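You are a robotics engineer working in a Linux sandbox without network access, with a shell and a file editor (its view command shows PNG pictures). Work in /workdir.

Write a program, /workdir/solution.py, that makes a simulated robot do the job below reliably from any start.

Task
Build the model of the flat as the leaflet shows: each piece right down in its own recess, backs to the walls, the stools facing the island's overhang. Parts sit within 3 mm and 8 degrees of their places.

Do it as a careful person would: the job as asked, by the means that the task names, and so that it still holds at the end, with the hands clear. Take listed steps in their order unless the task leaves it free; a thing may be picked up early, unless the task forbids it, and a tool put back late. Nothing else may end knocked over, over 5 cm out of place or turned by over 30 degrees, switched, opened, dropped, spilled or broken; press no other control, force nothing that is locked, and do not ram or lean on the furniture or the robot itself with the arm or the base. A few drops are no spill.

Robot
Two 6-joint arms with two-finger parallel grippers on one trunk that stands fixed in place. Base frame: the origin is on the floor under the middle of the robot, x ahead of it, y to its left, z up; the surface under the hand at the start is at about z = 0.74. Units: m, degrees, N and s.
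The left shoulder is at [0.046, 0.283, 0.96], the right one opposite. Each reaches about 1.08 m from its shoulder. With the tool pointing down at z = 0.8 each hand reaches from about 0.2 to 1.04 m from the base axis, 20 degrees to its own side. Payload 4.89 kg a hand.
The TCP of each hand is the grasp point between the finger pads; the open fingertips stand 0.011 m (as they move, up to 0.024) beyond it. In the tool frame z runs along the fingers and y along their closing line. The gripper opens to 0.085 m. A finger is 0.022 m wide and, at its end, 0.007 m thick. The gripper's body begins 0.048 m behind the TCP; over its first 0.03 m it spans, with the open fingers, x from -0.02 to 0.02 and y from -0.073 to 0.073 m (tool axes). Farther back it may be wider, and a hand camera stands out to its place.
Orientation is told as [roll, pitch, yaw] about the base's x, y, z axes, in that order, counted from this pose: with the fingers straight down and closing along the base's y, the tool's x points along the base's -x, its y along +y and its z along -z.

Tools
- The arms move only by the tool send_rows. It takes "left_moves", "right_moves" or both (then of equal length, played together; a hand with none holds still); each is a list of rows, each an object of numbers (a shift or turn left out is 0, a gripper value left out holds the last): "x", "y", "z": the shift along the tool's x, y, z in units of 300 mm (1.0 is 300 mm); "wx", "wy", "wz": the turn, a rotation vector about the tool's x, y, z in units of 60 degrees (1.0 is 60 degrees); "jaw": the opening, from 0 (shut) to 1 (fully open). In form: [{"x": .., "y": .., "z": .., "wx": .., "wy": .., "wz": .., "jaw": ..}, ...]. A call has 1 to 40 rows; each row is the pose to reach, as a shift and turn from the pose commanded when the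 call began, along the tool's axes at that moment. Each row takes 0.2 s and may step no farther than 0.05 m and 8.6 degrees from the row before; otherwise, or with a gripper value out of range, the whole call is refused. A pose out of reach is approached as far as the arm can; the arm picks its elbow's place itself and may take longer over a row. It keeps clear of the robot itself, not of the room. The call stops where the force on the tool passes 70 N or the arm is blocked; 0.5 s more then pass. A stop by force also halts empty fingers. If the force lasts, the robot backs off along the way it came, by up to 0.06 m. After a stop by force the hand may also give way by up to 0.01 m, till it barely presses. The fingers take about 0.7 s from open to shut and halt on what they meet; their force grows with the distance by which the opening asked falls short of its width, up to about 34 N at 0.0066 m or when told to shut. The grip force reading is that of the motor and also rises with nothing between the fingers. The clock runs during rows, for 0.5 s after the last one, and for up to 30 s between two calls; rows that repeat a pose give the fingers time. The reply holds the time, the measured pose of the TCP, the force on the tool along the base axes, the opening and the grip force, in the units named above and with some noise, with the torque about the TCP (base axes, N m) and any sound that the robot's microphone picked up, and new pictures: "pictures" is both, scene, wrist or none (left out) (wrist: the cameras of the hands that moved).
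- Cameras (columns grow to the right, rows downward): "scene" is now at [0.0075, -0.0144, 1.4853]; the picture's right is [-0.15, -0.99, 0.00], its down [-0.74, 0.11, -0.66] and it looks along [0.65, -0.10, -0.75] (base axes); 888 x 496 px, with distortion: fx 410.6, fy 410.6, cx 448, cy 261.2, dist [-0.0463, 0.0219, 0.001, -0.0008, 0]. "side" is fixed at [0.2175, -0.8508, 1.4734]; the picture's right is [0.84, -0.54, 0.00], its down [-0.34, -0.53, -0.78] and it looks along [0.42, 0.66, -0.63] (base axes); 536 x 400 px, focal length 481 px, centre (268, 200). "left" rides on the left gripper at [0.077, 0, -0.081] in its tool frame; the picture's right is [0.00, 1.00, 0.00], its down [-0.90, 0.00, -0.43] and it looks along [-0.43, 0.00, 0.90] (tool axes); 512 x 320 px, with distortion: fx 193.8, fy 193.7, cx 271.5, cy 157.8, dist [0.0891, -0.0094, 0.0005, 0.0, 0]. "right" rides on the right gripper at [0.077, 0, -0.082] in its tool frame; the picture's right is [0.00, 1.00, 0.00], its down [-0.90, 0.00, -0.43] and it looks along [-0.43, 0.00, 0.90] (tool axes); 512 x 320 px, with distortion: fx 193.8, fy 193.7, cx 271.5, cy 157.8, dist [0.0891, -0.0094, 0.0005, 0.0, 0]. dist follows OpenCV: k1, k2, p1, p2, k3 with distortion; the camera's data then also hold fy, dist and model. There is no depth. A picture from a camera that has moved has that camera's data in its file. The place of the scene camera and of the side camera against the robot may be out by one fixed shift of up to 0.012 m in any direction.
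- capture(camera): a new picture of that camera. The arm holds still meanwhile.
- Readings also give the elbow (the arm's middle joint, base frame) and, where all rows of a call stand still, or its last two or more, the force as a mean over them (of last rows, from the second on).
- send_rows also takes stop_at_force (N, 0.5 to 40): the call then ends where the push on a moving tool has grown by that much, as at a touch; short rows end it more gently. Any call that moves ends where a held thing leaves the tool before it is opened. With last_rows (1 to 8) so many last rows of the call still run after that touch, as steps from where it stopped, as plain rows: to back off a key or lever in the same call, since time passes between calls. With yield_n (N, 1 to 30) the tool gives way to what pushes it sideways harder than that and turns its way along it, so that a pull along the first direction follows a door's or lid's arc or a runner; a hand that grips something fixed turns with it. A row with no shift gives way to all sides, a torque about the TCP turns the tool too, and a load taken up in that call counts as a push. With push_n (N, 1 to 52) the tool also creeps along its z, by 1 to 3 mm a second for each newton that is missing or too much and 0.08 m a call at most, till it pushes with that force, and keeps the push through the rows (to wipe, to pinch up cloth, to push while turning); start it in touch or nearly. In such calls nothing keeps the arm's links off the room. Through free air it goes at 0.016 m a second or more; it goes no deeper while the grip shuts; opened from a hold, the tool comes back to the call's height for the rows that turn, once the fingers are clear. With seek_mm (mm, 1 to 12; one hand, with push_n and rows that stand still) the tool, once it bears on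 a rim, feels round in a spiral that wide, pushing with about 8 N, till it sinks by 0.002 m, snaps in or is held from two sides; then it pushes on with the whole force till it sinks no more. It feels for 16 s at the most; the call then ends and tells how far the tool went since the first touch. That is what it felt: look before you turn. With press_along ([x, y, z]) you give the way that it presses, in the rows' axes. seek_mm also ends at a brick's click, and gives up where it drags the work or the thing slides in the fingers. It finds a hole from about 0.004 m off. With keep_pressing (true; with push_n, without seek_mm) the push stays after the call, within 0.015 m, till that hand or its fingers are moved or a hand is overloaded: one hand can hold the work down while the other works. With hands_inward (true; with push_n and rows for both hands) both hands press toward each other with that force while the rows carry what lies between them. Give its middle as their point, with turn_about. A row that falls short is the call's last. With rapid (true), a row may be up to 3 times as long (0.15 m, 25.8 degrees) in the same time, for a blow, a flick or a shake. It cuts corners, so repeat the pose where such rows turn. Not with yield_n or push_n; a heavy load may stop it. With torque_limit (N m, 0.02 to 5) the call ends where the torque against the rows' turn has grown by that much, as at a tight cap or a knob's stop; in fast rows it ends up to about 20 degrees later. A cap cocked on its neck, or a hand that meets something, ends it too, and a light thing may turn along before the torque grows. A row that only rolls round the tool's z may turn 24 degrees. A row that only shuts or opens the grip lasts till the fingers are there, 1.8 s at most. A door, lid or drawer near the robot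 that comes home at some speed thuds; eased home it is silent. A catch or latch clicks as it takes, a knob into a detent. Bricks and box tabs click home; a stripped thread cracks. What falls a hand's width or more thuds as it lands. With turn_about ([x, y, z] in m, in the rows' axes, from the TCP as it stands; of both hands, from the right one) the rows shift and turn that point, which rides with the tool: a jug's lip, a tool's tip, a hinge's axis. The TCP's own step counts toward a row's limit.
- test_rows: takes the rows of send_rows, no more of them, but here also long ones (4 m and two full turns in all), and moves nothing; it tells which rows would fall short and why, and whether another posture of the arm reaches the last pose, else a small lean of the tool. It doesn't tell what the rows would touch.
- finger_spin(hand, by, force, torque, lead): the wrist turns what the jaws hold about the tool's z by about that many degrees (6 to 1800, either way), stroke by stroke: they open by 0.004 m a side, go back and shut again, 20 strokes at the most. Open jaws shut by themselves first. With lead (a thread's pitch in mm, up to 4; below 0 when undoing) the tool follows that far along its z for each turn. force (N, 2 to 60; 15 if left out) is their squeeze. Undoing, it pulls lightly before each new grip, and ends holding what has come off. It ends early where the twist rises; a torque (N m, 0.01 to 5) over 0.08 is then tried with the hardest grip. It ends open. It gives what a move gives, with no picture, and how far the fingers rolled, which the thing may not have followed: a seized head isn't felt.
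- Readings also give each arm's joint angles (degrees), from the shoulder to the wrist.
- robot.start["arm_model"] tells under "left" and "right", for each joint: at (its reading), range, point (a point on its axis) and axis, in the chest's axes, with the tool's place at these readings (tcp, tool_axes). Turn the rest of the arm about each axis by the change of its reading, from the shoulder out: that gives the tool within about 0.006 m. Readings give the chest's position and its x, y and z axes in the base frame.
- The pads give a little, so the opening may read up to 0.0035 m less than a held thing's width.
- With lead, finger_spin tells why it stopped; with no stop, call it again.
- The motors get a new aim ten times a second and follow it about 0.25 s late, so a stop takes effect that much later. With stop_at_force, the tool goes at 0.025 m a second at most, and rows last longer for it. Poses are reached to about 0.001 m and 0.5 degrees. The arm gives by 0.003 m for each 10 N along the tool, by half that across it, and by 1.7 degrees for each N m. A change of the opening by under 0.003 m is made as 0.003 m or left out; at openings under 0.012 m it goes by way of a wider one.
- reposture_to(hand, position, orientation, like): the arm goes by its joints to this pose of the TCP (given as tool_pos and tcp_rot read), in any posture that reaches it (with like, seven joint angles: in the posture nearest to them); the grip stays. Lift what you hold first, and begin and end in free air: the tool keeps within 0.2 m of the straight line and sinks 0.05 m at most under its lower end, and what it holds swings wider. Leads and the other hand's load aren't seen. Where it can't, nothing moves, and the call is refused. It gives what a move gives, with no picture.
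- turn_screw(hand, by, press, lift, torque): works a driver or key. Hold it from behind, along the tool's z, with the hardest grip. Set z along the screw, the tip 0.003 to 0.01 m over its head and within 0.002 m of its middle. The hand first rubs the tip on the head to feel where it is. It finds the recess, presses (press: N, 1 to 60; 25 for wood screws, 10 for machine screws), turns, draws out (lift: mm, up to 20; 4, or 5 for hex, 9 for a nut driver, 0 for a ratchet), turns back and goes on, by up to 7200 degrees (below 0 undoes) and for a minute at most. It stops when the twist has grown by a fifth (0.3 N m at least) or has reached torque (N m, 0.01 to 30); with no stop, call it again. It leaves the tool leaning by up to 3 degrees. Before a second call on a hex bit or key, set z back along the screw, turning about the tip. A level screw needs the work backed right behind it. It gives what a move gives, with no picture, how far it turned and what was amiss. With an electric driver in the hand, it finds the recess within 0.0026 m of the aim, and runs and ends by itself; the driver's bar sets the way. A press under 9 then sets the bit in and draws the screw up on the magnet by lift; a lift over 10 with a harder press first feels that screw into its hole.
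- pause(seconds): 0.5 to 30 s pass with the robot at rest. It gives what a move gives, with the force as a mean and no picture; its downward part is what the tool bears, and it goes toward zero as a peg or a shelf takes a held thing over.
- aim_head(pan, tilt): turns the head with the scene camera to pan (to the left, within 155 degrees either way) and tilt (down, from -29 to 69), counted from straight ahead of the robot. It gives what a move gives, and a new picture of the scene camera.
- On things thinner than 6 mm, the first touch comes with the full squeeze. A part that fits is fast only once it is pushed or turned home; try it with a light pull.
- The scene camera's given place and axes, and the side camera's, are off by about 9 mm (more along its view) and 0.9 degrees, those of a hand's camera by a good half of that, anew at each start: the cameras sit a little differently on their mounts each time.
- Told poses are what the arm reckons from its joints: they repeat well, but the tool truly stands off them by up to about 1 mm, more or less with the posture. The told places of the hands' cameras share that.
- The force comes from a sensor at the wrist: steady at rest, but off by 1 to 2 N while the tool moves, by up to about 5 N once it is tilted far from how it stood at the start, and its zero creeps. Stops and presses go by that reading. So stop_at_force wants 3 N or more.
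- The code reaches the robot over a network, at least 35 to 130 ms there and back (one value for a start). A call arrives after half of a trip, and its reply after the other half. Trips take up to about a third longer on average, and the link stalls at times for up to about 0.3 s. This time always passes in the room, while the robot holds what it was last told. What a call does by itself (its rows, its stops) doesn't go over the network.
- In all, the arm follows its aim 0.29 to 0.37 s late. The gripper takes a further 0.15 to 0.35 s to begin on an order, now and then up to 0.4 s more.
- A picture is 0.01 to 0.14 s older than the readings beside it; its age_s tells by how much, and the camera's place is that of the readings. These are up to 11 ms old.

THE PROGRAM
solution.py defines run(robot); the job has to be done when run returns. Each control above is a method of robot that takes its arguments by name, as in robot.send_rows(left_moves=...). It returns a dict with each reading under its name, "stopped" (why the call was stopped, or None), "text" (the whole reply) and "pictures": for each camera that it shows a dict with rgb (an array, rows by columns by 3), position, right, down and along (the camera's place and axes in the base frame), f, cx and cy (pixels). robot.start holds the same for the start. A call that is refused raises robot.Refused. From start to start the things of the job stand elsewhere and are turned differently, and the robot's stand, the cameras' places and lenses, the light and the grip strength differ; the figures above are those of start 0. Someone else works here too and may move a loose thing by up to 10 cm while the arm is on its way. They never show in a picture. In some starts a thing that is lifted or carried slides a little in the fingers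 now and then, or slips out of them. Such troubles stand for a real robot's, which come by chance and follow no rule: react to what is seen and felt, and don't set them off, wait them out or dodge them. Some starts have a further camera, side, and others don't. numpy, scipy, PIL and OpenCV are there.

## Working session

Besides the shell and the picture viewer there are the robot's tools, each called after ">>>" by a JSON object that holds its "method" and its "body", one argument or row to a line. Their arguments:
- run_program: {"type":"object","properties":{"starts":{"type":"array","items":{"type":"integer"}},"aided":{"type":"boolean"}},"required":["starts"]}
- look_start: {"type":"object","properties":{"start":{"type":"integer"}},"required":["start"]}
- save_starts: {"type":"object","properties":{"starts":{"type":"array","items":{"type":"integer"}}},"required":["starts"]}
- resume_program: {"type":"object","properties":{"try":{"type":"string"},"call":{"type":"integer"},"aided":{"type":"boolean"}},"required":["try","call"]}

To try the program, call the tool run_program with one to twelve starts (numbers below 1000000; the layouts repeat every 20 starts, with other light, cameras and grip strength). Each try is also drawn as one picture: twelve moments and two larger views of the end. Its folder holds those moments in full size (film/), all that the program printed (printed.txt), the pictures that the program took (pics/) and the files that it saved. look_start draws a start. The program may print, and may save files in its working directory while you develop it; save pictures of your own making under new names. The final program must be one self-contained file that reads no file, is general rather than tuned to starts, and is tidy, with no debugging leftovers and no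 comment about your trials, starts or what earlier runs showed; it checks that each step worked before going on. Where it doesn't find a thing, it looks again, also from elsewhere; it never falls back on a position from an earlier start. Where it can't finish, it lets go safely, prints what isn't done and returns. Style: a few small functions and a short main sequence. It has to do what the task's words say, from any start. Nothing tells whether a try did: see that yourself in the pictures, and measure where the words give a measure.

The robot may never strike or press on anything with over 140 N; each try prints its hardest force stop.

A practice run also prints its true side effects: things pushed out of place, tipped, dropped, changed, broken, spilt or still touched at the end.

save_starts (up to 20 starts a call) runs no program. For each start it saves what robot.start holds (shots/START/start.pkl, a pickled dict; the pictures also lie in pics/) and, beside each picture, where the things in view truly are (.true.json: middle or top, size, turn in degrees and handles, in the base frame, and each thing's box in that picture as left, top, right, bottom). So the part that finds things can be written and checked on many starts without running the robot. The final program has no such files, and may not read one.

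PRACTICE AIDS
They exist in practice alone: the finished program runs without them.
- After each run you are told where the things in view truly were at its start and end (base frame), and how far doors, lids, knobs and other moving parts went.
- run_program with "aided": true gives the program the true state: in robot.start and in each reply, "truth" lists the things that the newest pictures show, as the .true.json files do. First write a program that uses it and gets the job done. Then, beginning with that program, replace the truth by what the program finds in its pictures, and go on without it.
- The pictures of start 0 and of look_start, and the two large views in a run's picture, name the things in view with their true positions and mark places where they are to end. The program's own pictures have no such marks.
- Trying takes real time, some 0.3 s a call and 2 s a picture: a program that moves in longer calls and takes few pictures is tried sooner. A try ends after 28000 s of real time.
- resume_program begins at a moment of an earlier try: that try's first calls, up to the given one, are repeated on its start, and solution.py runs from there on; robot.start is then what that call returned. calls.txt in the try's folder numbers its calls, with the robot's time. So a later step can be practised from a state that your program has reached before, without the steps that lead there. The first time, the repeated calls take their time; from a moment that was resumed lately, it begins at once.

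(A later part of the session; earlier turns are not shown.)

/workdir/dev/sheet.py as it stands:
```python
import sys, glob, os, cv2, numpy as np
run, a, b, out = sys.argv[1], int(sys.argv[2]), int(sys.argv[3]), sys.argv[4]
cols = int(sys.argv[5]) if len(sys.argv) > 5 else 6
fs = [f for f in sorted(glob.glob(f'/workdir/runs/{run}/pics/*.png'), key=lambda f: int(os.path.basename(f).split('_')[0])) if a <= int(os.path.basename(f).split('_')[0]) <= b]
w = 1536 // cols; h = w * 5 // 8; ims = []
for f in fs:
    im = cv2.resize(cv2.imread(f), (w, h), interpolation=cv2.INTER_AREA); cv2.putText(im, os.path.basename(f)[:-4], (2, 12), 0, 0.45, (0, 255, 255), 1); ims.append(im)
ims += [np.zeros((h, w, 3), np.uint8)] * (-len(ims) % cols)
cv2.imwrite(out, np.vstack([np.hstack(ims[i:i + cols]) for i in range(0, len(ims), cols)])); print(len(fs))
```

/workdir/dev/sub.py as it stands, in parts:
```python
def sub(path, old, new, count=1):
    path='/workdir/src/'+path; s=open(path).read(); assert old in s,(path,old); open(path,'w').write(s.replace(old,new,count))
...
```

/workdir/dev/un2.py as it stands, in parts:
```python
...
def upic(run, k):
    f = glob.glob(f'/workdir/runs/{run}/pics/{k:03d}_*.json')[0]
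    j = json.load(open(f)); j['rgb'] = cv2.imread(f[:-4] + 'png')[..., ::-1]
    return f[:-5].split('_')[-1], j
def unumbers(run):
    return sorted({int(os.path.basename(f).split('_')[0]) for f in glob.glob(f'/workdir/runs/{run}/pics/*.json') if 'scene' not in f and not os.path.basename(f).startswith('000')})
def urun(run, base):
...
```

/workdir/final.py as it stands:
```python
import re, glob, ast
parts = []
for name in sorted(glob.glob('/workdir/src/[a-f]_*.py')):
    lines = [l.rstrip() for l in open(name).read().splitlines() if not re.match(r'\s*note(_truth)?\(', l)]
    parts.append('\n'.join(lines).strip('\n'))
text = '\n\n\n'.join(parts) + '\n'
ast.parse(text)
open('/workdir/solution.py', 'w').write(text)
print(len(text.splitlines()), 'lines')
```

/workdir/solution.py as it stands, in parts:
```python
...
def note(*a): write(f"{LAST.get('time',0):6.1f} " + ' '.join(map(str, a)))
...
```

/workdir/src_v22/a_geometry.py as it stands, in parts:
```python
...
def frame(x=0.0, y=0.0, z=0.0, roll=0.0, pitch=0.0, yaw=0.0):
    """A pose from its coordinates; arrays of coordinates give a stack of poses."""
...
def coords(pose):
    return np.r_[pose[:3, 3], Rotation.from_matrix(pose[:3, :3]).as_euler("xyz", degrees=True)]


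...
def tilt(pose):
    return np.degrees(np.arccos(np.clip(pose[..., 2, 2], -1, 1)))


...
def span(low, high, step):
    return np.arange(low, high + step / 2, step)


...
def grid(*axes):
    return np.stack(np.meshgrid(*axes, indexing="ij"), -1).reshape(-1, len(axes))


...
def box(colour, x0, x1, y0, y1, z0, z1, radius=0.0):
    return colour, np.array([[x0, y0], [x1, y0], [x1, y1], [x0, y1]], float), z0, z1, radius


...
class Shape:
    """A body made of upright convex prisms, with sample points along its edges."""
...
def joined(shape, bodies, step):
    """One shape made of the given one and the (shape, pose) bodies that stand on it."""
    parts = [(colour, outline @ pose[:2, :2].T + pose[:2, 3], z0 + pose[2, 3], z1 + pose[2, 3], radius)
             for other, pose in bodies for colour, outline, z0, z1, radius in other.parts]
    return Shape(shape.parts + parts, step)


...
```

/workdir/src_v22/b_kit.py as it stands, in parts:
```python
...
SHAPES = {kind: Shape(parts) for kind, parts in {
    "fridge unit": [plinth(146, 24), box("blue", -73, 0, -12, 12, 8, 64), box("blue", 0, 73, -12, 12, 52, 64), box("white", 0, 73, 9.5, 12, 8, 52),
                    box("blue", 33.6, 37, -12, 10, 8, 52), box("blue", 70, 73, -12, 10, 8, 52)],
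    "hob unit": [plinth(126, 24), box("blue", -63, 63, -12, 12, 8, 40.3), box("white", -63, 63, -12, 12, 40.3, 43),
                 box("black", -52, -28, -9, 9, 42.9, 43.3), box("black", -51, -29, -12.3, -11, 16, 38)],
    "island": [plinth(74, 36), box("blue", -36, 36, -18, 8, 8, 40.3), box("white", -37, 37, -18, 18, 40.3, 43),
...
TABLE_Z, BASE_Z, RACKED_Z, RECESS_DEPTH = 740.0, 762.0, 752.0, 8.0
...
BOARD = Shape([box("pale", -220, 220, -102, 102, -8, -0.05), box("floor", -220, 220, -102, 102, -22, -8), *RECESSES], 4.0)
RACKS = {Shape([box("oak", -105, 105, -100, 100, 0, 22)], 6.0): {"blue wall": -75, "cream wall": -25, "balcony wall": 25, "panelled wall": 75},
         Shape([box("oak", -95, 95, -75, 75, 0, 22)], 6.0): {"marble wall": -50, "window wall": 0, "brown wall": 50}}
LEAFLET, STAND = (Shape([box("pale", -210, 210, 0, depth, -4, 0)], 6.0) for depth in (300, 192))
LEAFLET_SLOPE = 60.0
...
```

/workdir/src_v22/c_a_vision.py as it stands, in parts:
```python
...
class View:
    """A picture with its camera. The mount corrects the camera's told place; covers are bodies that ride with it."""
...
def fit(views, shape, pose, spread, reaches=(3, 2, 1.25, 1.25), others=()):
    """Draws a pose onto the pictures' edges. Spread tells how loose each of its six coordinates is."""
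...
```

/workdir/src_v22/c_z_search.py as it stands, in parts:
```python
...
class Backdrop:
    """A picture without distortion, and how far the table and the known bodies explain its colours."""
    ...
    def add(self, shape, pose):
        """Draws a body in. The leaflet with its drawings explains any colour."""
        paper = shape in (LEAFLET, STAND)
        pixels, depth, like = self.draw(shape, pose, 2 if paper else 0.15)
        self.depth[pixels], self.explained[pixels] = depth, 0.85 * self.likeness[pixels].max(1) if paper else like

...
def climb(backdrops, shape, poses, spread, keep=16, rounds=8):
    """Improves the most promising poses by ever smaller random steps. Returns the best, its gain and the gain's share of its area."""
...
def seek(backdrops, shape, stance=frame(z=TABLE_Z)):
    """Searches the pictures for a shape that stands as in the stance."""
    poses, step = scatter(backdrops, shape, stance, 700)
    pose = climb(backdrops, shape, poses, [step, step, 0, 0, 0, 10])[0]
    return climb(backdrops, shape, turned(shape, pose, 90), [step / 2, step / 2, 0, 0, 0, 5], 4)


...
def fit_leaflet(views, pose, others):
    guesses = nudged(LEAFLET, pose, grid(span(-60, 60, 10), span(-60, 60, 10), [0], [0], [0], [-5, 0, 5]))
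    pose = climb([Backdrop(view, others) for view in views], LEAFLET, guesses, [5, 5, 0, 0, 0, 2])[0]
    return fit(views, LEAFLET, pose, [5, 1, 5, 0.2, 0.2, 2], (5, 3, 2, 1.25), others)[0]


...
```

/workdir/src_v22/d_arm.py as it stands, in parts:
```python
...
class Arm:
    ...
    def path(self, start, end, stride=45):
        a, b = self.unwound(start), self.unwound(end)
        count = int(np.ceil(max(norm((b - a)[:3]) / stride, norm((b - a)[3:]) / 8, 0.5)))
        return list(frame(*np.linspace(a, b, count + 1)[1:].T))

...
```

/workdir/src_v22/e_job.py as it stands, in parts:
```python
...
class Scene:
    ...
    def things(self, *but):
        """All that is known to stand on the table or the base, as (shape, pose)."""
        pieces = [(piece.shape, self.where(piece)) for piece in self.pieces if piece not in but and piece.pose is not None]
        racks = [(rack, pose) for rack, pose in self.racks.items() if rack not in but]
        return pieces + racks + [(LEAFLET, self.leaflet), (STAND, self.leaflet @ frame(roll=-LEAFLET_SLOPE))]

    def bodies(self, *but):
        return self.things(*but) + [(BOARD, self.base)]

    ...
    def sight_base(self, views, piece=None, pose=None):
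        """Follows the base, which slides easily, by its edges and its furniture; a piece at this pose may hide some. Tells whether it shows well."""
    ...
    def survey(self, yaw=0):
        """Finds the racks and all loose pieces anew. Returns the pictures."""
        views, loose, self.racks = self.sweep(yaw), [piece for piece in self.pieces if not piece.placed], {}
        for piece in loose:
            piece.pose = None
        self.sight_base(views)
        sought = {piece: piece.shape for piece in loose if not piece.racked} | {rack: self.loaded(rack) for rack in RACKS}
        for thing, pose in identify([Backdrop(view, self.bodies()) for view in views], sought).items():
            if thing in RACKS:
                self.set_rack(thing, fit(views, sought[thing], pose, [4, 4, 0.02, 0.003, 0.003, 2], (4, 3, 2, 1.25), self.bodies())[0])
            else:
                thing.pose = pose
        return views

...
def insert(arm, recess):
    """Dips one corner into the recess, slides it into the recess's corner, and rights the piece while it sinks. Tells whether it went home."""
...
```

View /workdir/view/s165b.png

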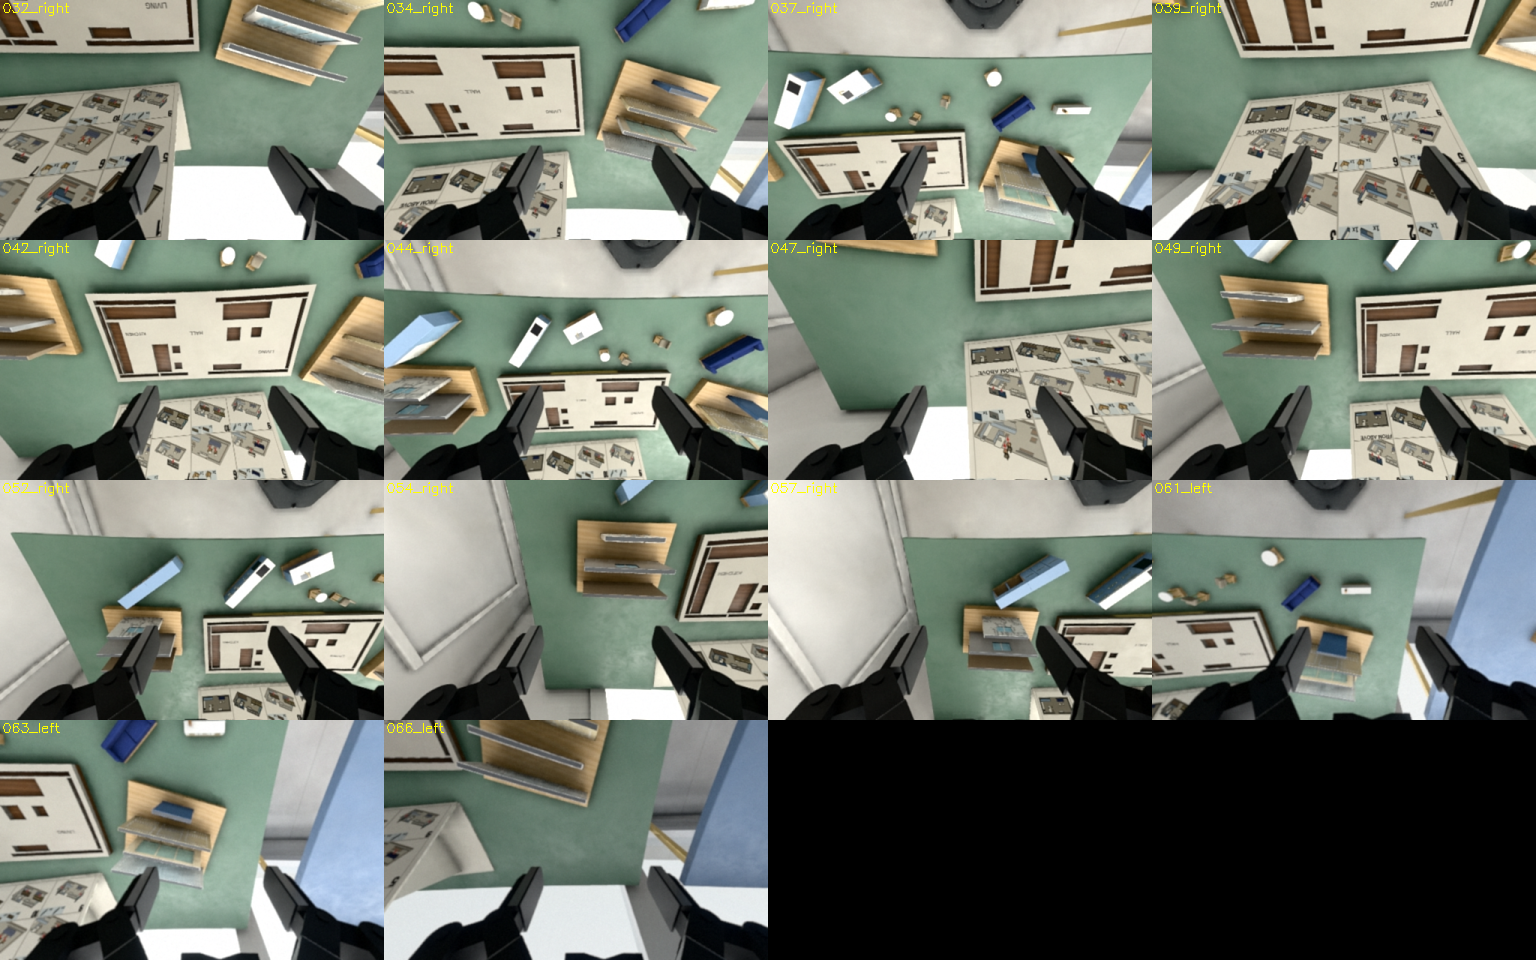

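```bash
cd /workdir; nproc; cat > /tmp/t165c.py <<'EOF'
from un2 import *
np.set_printoptions(suppress=True, precision=1, linewidth=200)
run='033_start165'
view,M=urun(run, None)
base,leaf=M['base'],M['leaflet']
ks=unumbers(run)
sc=View(upic(run,6)[1])
print('true',coords(inv(base)@leaf))
for i in range(8):
    bd=Backdrop(sc); b,g,s=seek([bd],BOARD,frame(z=BASE_Z)); bd.add(BOARD,b)
    behind = b @ frame(*grid(span(-200, 200, 20), span(110, 330, 20), [TABLE_Z + 4 - BASE_Z], [LEAFLET_SLOPE], [0], [0]).T)
    l0=climb([bd], LEAFLET, behind, [10, 10, 0, 0, 0, 0])[0]
    l1=fit_leaflet([view(k) for k in ks[:4]],l0,[(BOARD,base)])
    l2=fit_leaflet([view(k) for k in ks[4:8]],l1,[(BOARD,base)])
    print(coords(inv(base)@b),*[coords(inv(base)@l) for l in (l0,l1,l2)])
EOF
time dev/go < /tmp/t165c.py; python dev/sheet.py 033_start165 6 29 view/s165c.png 3
```

```text
2
true [ 45.4 176.5 -16.5  60.   -0.4   4.2]
[ 5.1 -9.   0.3 -0.  -0.   0.5] [ 33.3 157.5 -17.7  60.   -0.    0.5] [ 33.7 177.2 -18.7  60.    0.2   3.8] [ 44.5 179.5 -18.4  60.    0.    3.9]
[ 4.5 -9.4  0.3 -0.  -0.  -0. ] [ 33.  175.7 -17.7  60.   -0.   -0. ] [ 25.9 176.7 -18.5  60.    0.3   4. ] [ 40.8 179.1 -18.2  60.    0.3   4.1]
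[ 6.1 -9.3  0.3 -0.  -0.   0.2] [ 37.3 162.8 -17.7  60.   -0.    0.2] [ 40.1 177.9 -19.1  60.    0.2   3.9] [ 46.  179.6 -18.3  60.    0.2   4.1]
[ 4.9 -9.6  0.3 -0.  -0.   0.5] [ 33.7 157.  -17.7  60.   -0.    0.5] [ 35.5 177.3 -18.6  60.    0.2   3.9] [ 41.5 179.2 -18.2  60.    0.2   4.1]
[ 5.4 -9.3  0.3 -0.  -0.  -0.1] [ 32.9 175.8 -17.7  60.   -0.   -0.1] [ 35.1 177.3 -18.6  60.    0.2   3.9] [ 44.6 179.4 -18.2  60.    0.3   4.1]
[ 6.2 -8.1  0.3 -0.  -0.   0.1] [ 31.7 176.7 -17.7  60.   -0.    0.1] [ 32.3 176.5 -18.7  60.    0.3   3.7] [ 41.3 179.2 -18.2  60.    0.2   4.1]
[ 3.8 -9.2  0.3 -0.  -0.   0.2] [ 32.6 177.6 -17.7  60.   -0.    0.2] [ 34.4 177.4 -18.8  60.    0.2   3.9] [ 43.7 179.4 -18.3  60.    0.1   4. ]
[ 4.7 -9.6  0.3 -0.  -0.  -0.3] [ 33.2 176.7 -17.7  60.   -0.   -0.3] [ 40.  178.2 -19.3  60.    0.5   4.1] [ 41.  179.2 -18.3  60.    0.4   4.2]
9
real	0m18.702s
user	0m31.603s
sys	0m0.782s
```

View /workdir/view/s165c.png

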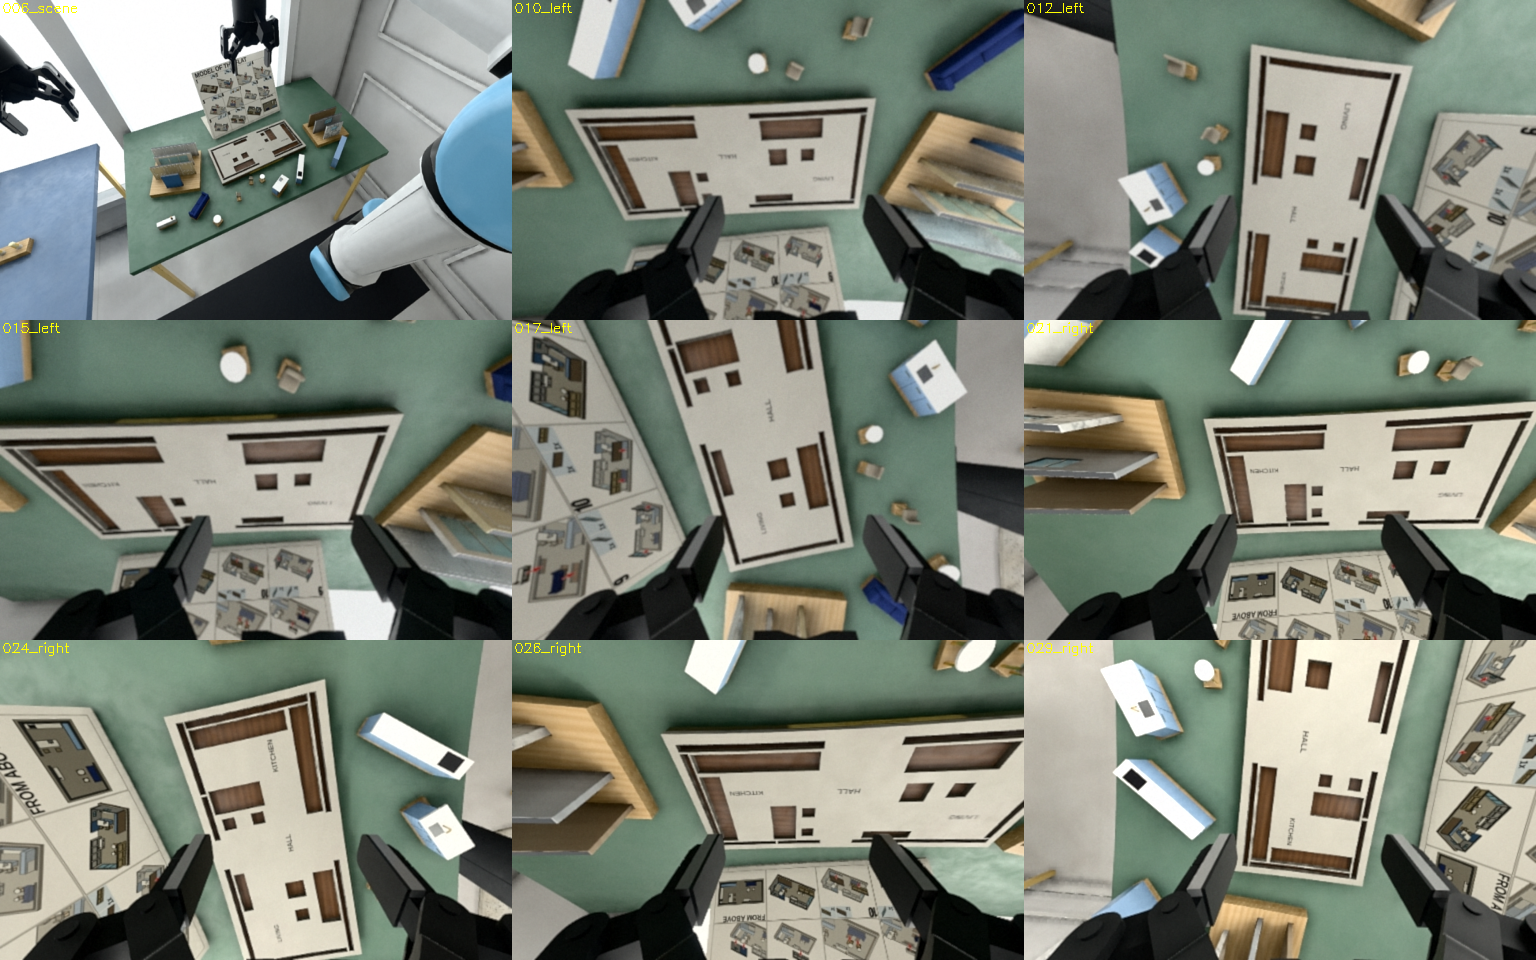

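```bash
cd /workdir; cat > /tmp/t165d.py <<'EOF'
from un2 import *
np.set_printoptions(suppress=True, precision=1, linewidth=200)
run='033_start165'
view,M=urun(run, None)
base,leaf=M['base'],M['leaflet']
vs=[view(k) for k in [32,34,37,39,42,44,47,49,52,54,57,61,63,66]]
for dx in (0,20,-20,40):
    t=time.time(); l=fit_leaflet(vs,leaf@frame(dx),[(BOARD,base)]); print('refit',dx,coords(inv(base)@l),round(time.time()-t,1))
good=l
r0,r1=RACKS
loaded=lambda r: joined(r,[(SHAPES[k],frame(0,y,12)) for k,y in RACKS[r].items()],6.)
racks=[(loaded(r0),frame(662,77,740,0,0,-106)),(loaded(r1),frame(582,-688,740,0,0,-92))]
sh=SHAPES['tv unit']
for dx in (0,5,10,15,20,30):
    l=good@frame(dx); paper=[(LEAFLET,l),(STAND,l@frame(roll=-60))]
    bd=[Backdrop(v,paper+racks+[(BOARD,base)]) for v in vs]
    a=climb(bd,sh,frame(820,-135,740,0,0,span(0,350,10)),[4,4,0,0,0,10]); b=climb(bd,sh,frame(452,156,740,0,0,[90,91]),[2,2,0,0,0,3])
    print(dx,'phantom',coords(a[0]).round(),round(a[1]),round(a[2],2),'real',round(b[1]),round(b[2],2))
EOF
time dev/go < /tmp/t165d.py
```

```text
refit 0 [ 40.5 178.3 -17.5  60.1  -0.1   3.9] 2.7
refit 20 [ 40.7 178.2 -17.4  60.2   0.    4. ] 2.4
refit -20 [ 40.7 178.2 -17.4  60.2   0.    4. ] 2.8
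refit 40 [ 40.7 178.2 -17.4  60.2   0.    4. ] 2.6
0 phantom [ 819. -139.  740.    0.    0. -171.] 69 0.04 real 1864 0.77
5 phantom [ 818. -135.  740.    0.    0. -174.] 155 0.07 real 1864 0.77
10 phantom [ 821. -134.  740.    0.    0. -174.] 538 0.22 real 1869 0.77
15 phantom [ 821. -134.  740.    0.    0. -174.] 979 0.37 real 1864 0.77
20 phantom [ 821. -133.  740.    0.    0. -171.] 1459 0.5 real 1865 0.77
30 phantom [ 819. -135.  740.    0.    0. -170.] 2157 0.64 real 1867 0.77
real	0m27.052s
user	0m50.193s
sys	0m0.860s
```

```bash
cd /workdir; python - <<'EOF'
import sys
sys.path.insert(0,'dev')
from sub import sub
sub('e_job.py','''        return pieces + racks + [(LEAFLET, self.leaflet), (STAND, self.leaflet @ frame(roll=-LEAFLET_SLOPE))]
''','''        paper = [] if LEAFLET in but else [(LEAFLET, self.leaflet), (STAND, self.leaflet @ frame(roll=-LEAFLET_SLOPE))]
        return pieces + racks + paper
''')
sub('e_job.py','''        """Finds the racks and all loose pieces anew. Returns the pictures."""''','''        """Finds the leaflet, the racks and all loose pieces anew. Returns the pictures."""''')
sub('e_job.py','''        self.sight_base(views)
        sought =''','''        self.sight_base(views)
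        self.leaflet = fit_leaflet(views, self.leaflet, self.bodies(LEAFLET))
        sought =''')
EOF
./build.sh; cat > /tmp/tl.py <<'EOF'
import os; os.environ['OMP_NUM_THREADS']='1'
from un2 import *
cv2.setNumThreads(1)
np.set_printoptions(suppress=True, precision=1, linewidth=200)
B={145:(624,-309,-88),146:(673,-99,-87),147:(531,-146,-91),148:(608,-246,-90),149:(549,-154,-88),150:(666,-158,-93),151:(622,-292,-91),152:(565,-159,-89),153:(563,-89,-90),154:(572,-146,-91),155:(663,-199,-86),156:(550,-92,-93),157:(694,-90,-89),158:(617,-141,-91),159:(560,-145,-87),160:(665,-151,-87),161:(680,-103,-91),162:(644,-148,-86),163:(645,-306,-91),164:(678,-245,-89)}
runs=sorted(os.path.basename(d) for d in glob.glob('/workdir/runs/03[123]_*'))[int(sys.argv[1])::2]
for run in runs:
    s=int(run[-3:]); x,y,yaw=B[145+(s-145)%20]
    view,M=urun(run, frame(x,y,762,0,0,yaw)); base,leaf=M['base'],M['leaflet']
    ks=unumbers(run)[8:]; groups=[[]]
    for k in ks:
        h=view(k).hand
        if tilt(h)<1 and h[2,3]>990: groups[-1].append(k)
        elif groups[-1]: groups.append([])
    for g in groups:
        if len(g)>5:
            vs=[view(k) for k in g]
            print('RES',run,g[0],len(g),'calib',coords(inv(base)@leaf)[[0,1,2,5]],'sweep',*[coords(inv(base)@fit_leaflet(vs,leaf@frame(dx),[(BOARD,base)]))[[0,1,2,5]] for dx in (-25,25)],flush=True)
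EOF
export OMP_NUM_THREADS=1 OPENBLAS_NUM_THREADS=1; (dev/go 0 < /tmp/tl.py > /tmp/tl0.txt 2>&1 &  sleep 1; dev/go 1 < /tmp/tl.py > /tmp/tl1.txt 2>&1; wait); cat /tmp/tl0.txt /tmp/tl1.txt | grep -v "^left\|^right" | sort
```

```text
RES 031_start145 32 15 calib [ 40.3 178.3 -17.5   3.9] sweep [ 32.3 178.  -17.1   3.7] [ 32.3 178.  -17.1   3.8]
RES 031_start146 32 14 calib [ 73.9 142.8 -17.2  -4.6] sweep [ 80.2 148.1 -19.6  -2.7] [ 73.2 146.1 -16.9  -1.7]
RES 031_start147 31 15 calib [ -9.9 135.  -21.1   3.8] sweep [-15.  138.1 -18.8   3.2] [-12.  138.2 -17.4   3.4]
RES 031_start148 32 14 calib [-42.2 203.6 -17.6   1.7] sweep [-43.1 203.4 -17.4   1.5] [-43.1 203.4 -17.4   1.5]
RES 031_start149 32 15 calib [  6.7 125.9 -23.7  -0.7] sweep [  6.8 130.8 -17.6  -1. ] [  6.9 130.8 -17.6  -1. ]
RES 031_start150 32 14 calib [-15.4 165.1 -13.9  -6.7] sweep [-23.9 171.9 -17.9  -6.7] [-23.9 171.9 -17.9  -6.7]
RES 031_start151 32 14 calib [ 33.6 198.3 -12.5   0.2] sweep [ 31.  207.3 -17.7  -0. ] [ 31.2 207.  -17.4   0.2]
RES 031_start152 32 15 calib [-12.  158.1 -13.5  -1.3] sweep [-16.  162.9 -16.3  -1.2] [-16.  162.9 -16.4  -1.2]
RES 031_start153 32 15 calib [  4.  208.2 -17.   -0.1] sweep [  4.3 211.1 -17.1  -0.8] [  4.3 211.1 -17.1  -0.7]
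RES 032_start154 32 15 calib [ 54.7 130.2 -21.2   0.1] sweep [ 54.8 133.  -17.6   0.4] [ 58.5 133.3 -18.1   0.7]
RES 032_start155 32 14 calib [ 49.2 179.1 -17.1  -2.3] sweep [ 49.3 178.5 -17.   -2.1] [ 49.3 178.5 -17.   -2.1]
RES 032_start156 32 15 calib [-73.6 152.7 -17.4   3.7] sweep [-73.4 153.1 -16.5   3.5] [-68.9 152.9 -15.9   4.2]
RES 032_start157 32 13 calib [ 58.4 150.6 -17.9   5. ] sweep [ 58.5 149.8 -17.2   5.1] [ 58.5 149.8 -17.2   5.1]
RES 032_start158 32 15 calib [-11.9 158.6 -17.3  -0.2] sweep [-12.  158.5 -17.   -0.4] [-12.  158.5 -17.   -0.4]
RES 032_start159 256 14 calib [ 37.2 203.6 -13.8  -0.8] sweep [ 32.2 209.6 -16.4  -1. ] [ 32.2 209.6 -16.4  -1. ]
RES 032_start159 32 14 calib [ 37.2 203.6 -13.8  -0.8] sweep [ 32.8 209.8 -17.   -1. ] [ 32.8 209.8 -17.   -1. ]
RES 032_start160 32 15 calib [ 22.  186.4 -13.9   3.3] sweep [ 16.6 192.7 -17.2   2.9] [ 11.6 192.2 -17.1   2. ]
RES 032_start161 31 15 calib [-16.5 118.7 -21.7   1.5] sweep [-23.5 124.2 -22.    1.1] [-23.3 124.1 -21.9   1.1]
RES 032_start162 32 15 calib [ 11.2 173.4 -17.7  -5.4] sweep [ 10.9 173.4 -17.   -5.5] [ 10.9 173.4 -17.   -5.5]
RES 033_start136 32 15 calib [-71.4 150.9 -20.4   4.5] sweep [-73.3 153.  -17.2   3.5] [-72.9 153.3 -17.3   3.6]
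RES 033_start163 32 14 calib [ 19.4 227.5 -15.1   1.8] sweep [ 20.2 232.4 -17.5   1.5] [ 20.2 232.4 -17.5   1.5]
RES 033_start164 32 14 calib [  7.2 147.6 -13.4  -2.8] sweep [  5.3 152.9 -16.2  -2.1] [  5.6 152.8 -16.3  -1.9]
RES 033_start165 32 14 calib [ 45.4 176.5 -16.5   4.2] sweep [ 40.7 178.2 -17.4   4. ] [ 40.7 178.2 -17.4   4. ]
RES 033_start165 426 13 calib [ 45.4 176.5 -16.5   4.2] sweep [ 43.1 208.3 -17.6  -2.2] [ 43.1 208.3 -17.6  -2.2]
RES 033_start166 32 15 calib [ 70.9 143.7 -21.6  -4. ] sweep [ 71.3 145.9 -17.9  -4.1] [ 64.8 146.6 -18.2  -4. ]
RES 033_start167 32 15 calib [-10.8 134.9 -21.2   3.5] sweep [-10.8 137.6 -17.5   3.6] [-10.7 137.6 -17.4   3.6]
RES 033_start168 32 15 calib [-42.6 204.2 -17.9   1.4] sweep [-42.4 204.9 -17.9   1.3] [-42.4 204.9 -17.8   1.3]
RES 033_start169 32 15 calib [  6.2 126.6 -22.4  -0.9] sweep [  6.2 130.1 -18.4  -0.8] [  6.2 130.1 -18.4  -0.8]
RES 033_start170 32 15 calib [-19.  166.  -14.1  -6.6] sweep [-18.8 172.4 -17.7  -5.7] [-18.8 172.4 -17.7  -5.7]
```

View /workdir/runs/033_start136/film.png

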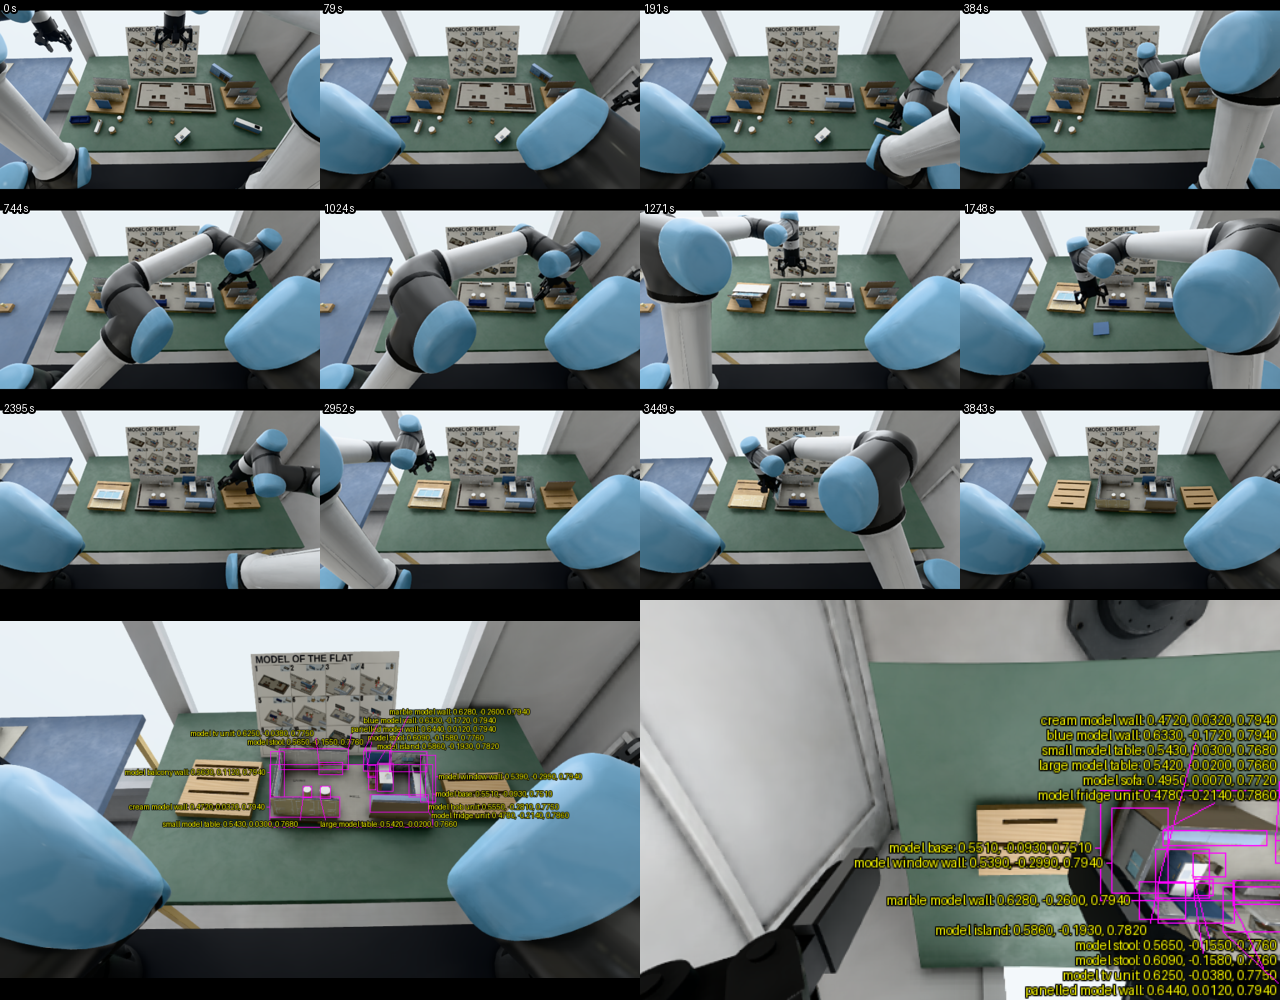

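```bash
cd /workdir; cat > /tmp/tw.py <<'EOF'
from un2 import *
cv2.setNumThreads(1)
np.set_printoptions(suppress=True, precision=1, linewidth=200)
runs=['031_start145','033_start165','031_start146','033_start166','031_start150','033_start170','032_start160','032_start161','032_start154','032_start156','031_start147','033_start167'][int(sys.argv[1])::2]
for run in runs:
    view,M=urun(run, None); base,leaf=M['base'],M['leaflet']
    vs=[view(k) for k in unumbers(run)[8:21]]
    out=[]
    for half in (210,212,214,216):
        solution.LEAFLET=L=Shape([box("pale", -half, half, 0, 300, -4, 0)], 6.0)
        ps=[fit_leaflet(vs,leaf@frame(dx),[(BOARD,base)]) for dx in (-25,25)]
        out.append(f"{half}: "+' '.join(f"{coords(inv(base)@p)[0]:.1f}({fit(vs,L,p,[.01]*6,(1.25,),[(BOARD,base)])[1]:.2f})" for p in ps))
    print(run,' | '.join(out),flush=True)
EOF
export OMP_NUM_THREADS=1 OPENBLAS_NUM_THREADS=1; (dev/go 0 < /tmp/tw.py > /tmp/tl0.txt 2>&1 &  sleep 1; dev/go 1 < /tmp/tw.py > /tmp/tl1.txt 2>&1; wait); cat /tmp/tl0.txt /tmp/tl1.txt | sort
```

```text
031_start145 210: 35.7(0.62) 37.0(0.64) | 212: 38.0(0.78) 38.0(0.79) | 214: 36.3(0.80) 36.3(0.80) | 216: 34.4(0.80) 34.4(0.81)
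031_start146 210: 79.8(0.59) 76.0(0.58) | 212: 77.4(0.57) 78.4(0.59) | 214: 74.5(0.62) 77.5(0.56) | 216: 65.1(0.71) 65.1(0.70)
031_start147 210: -14.0(0.52) -13.3(0.52) | 212: -12.7(0.76) -12.7(0.76) | 214: -13.9(0.68) -13.9(0.68) | 216: -16.1(0.72) -16.5(0.75)
031_start150 210: -24.0(0.89) -24.0(0.89) | 212: -24.7(0.83) -24.5(0.82) | 214: -27.4(0.81) -27.3(0.81) | 216: -29.5(0.81) -29.5(0.81)
032_start154 210: 56.3(0.66) 54.7(0.78) | 212: 55.1(0.71) 54.5(0.62) | 214: 56.9(0.56) 57.1(0.49) | 216: 49.8(0.64) 49.8(0.64)
032_start156 210: -65.8(0.67) -65.8(0.67) | 212: -71.2(0.72) -75.3(0.73) | 214: -77.0(0.69) -77.1(0.70) | 216: -79.4(0.70) -79.4(0.70)
032_start160 210: 16.4(0.95) 16.4(0.95) | 212: 15.0(0.83) 15.1(0.83) | 214: 13.1(0.75) 12.9(0.81) | 216: 10.8(0.83) 10.8(0.84)
032_start161 210: -23.0(0.60) -18.4(0.60) | 212: -24.4(0.57) -14.6(0.53) | 214: -13.9(0.56) -17.7(0.54) | 216: -18.2(0.53) -18.4(0.54)
033_start165 210: 40.5(0.90) 40.5(0.90) | 212: 39.4(0.77) 39.2(0.77) | 214: 36.6(0.73) 36.5(0.79) | 216: 34.5(0.79) 34.5(0.79)
033_start166 210: 71.5(0.89) 71.5(0.89) | 212: 69.8(0.78) 69.8(0.78) | 214: 67.5(0.79) 67.5(0.79) | 216: 65.5(0.79) 67.1(0.70)
033_start167 210: -8.2(0.56) -10.9(0.73) | 212: -11.9(0.73) -11.7(0.71) | 214: -9.0(0.66) -9.0(0.66) | 216: -7.7(0.63) -7.9(0.63)
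033_start170 210: -18.8(0.65) -18.8(0.64) | 212: -23.0(0.63) -23.6(0.67) | 214: -21.9(0.69) -21.9(0.69) | 216: -20.1(0.64) -19.7(0.66)
```

```bash
cd /workdir; python final.py; cp solution.py final_v5.py; rm -rf src_v23; cp -r src src_v23; diff final_v4.py final_v5.py; grep -c "note(" solution.py
```

```text
1572 lines
972c972,973
<         return pieces + racks + [(LEAFLET, self.leaflet), (STAND, self.leaflet @ frame(roll=-LEAFLET_SLOPE))]
---
>         paper = [] if LEAFLET in but else [(LEAFLET, self.leaflet), (STAND, self.leaflet @ frame(roll=-LEAFLET_SLOPE))]
>         return pieces + racks + paper
1083c1084
<         """Finds the racks and all loose pieces anew. Returns the pictures."""
---
>         """Finds the leaflet, the racks and all loose pieces anew. Returns the pictures."""
1087a1089
>         self.leaflet = fit_leaflet(views, self.leaflet, self.bodies(LEAFLET))
0
```

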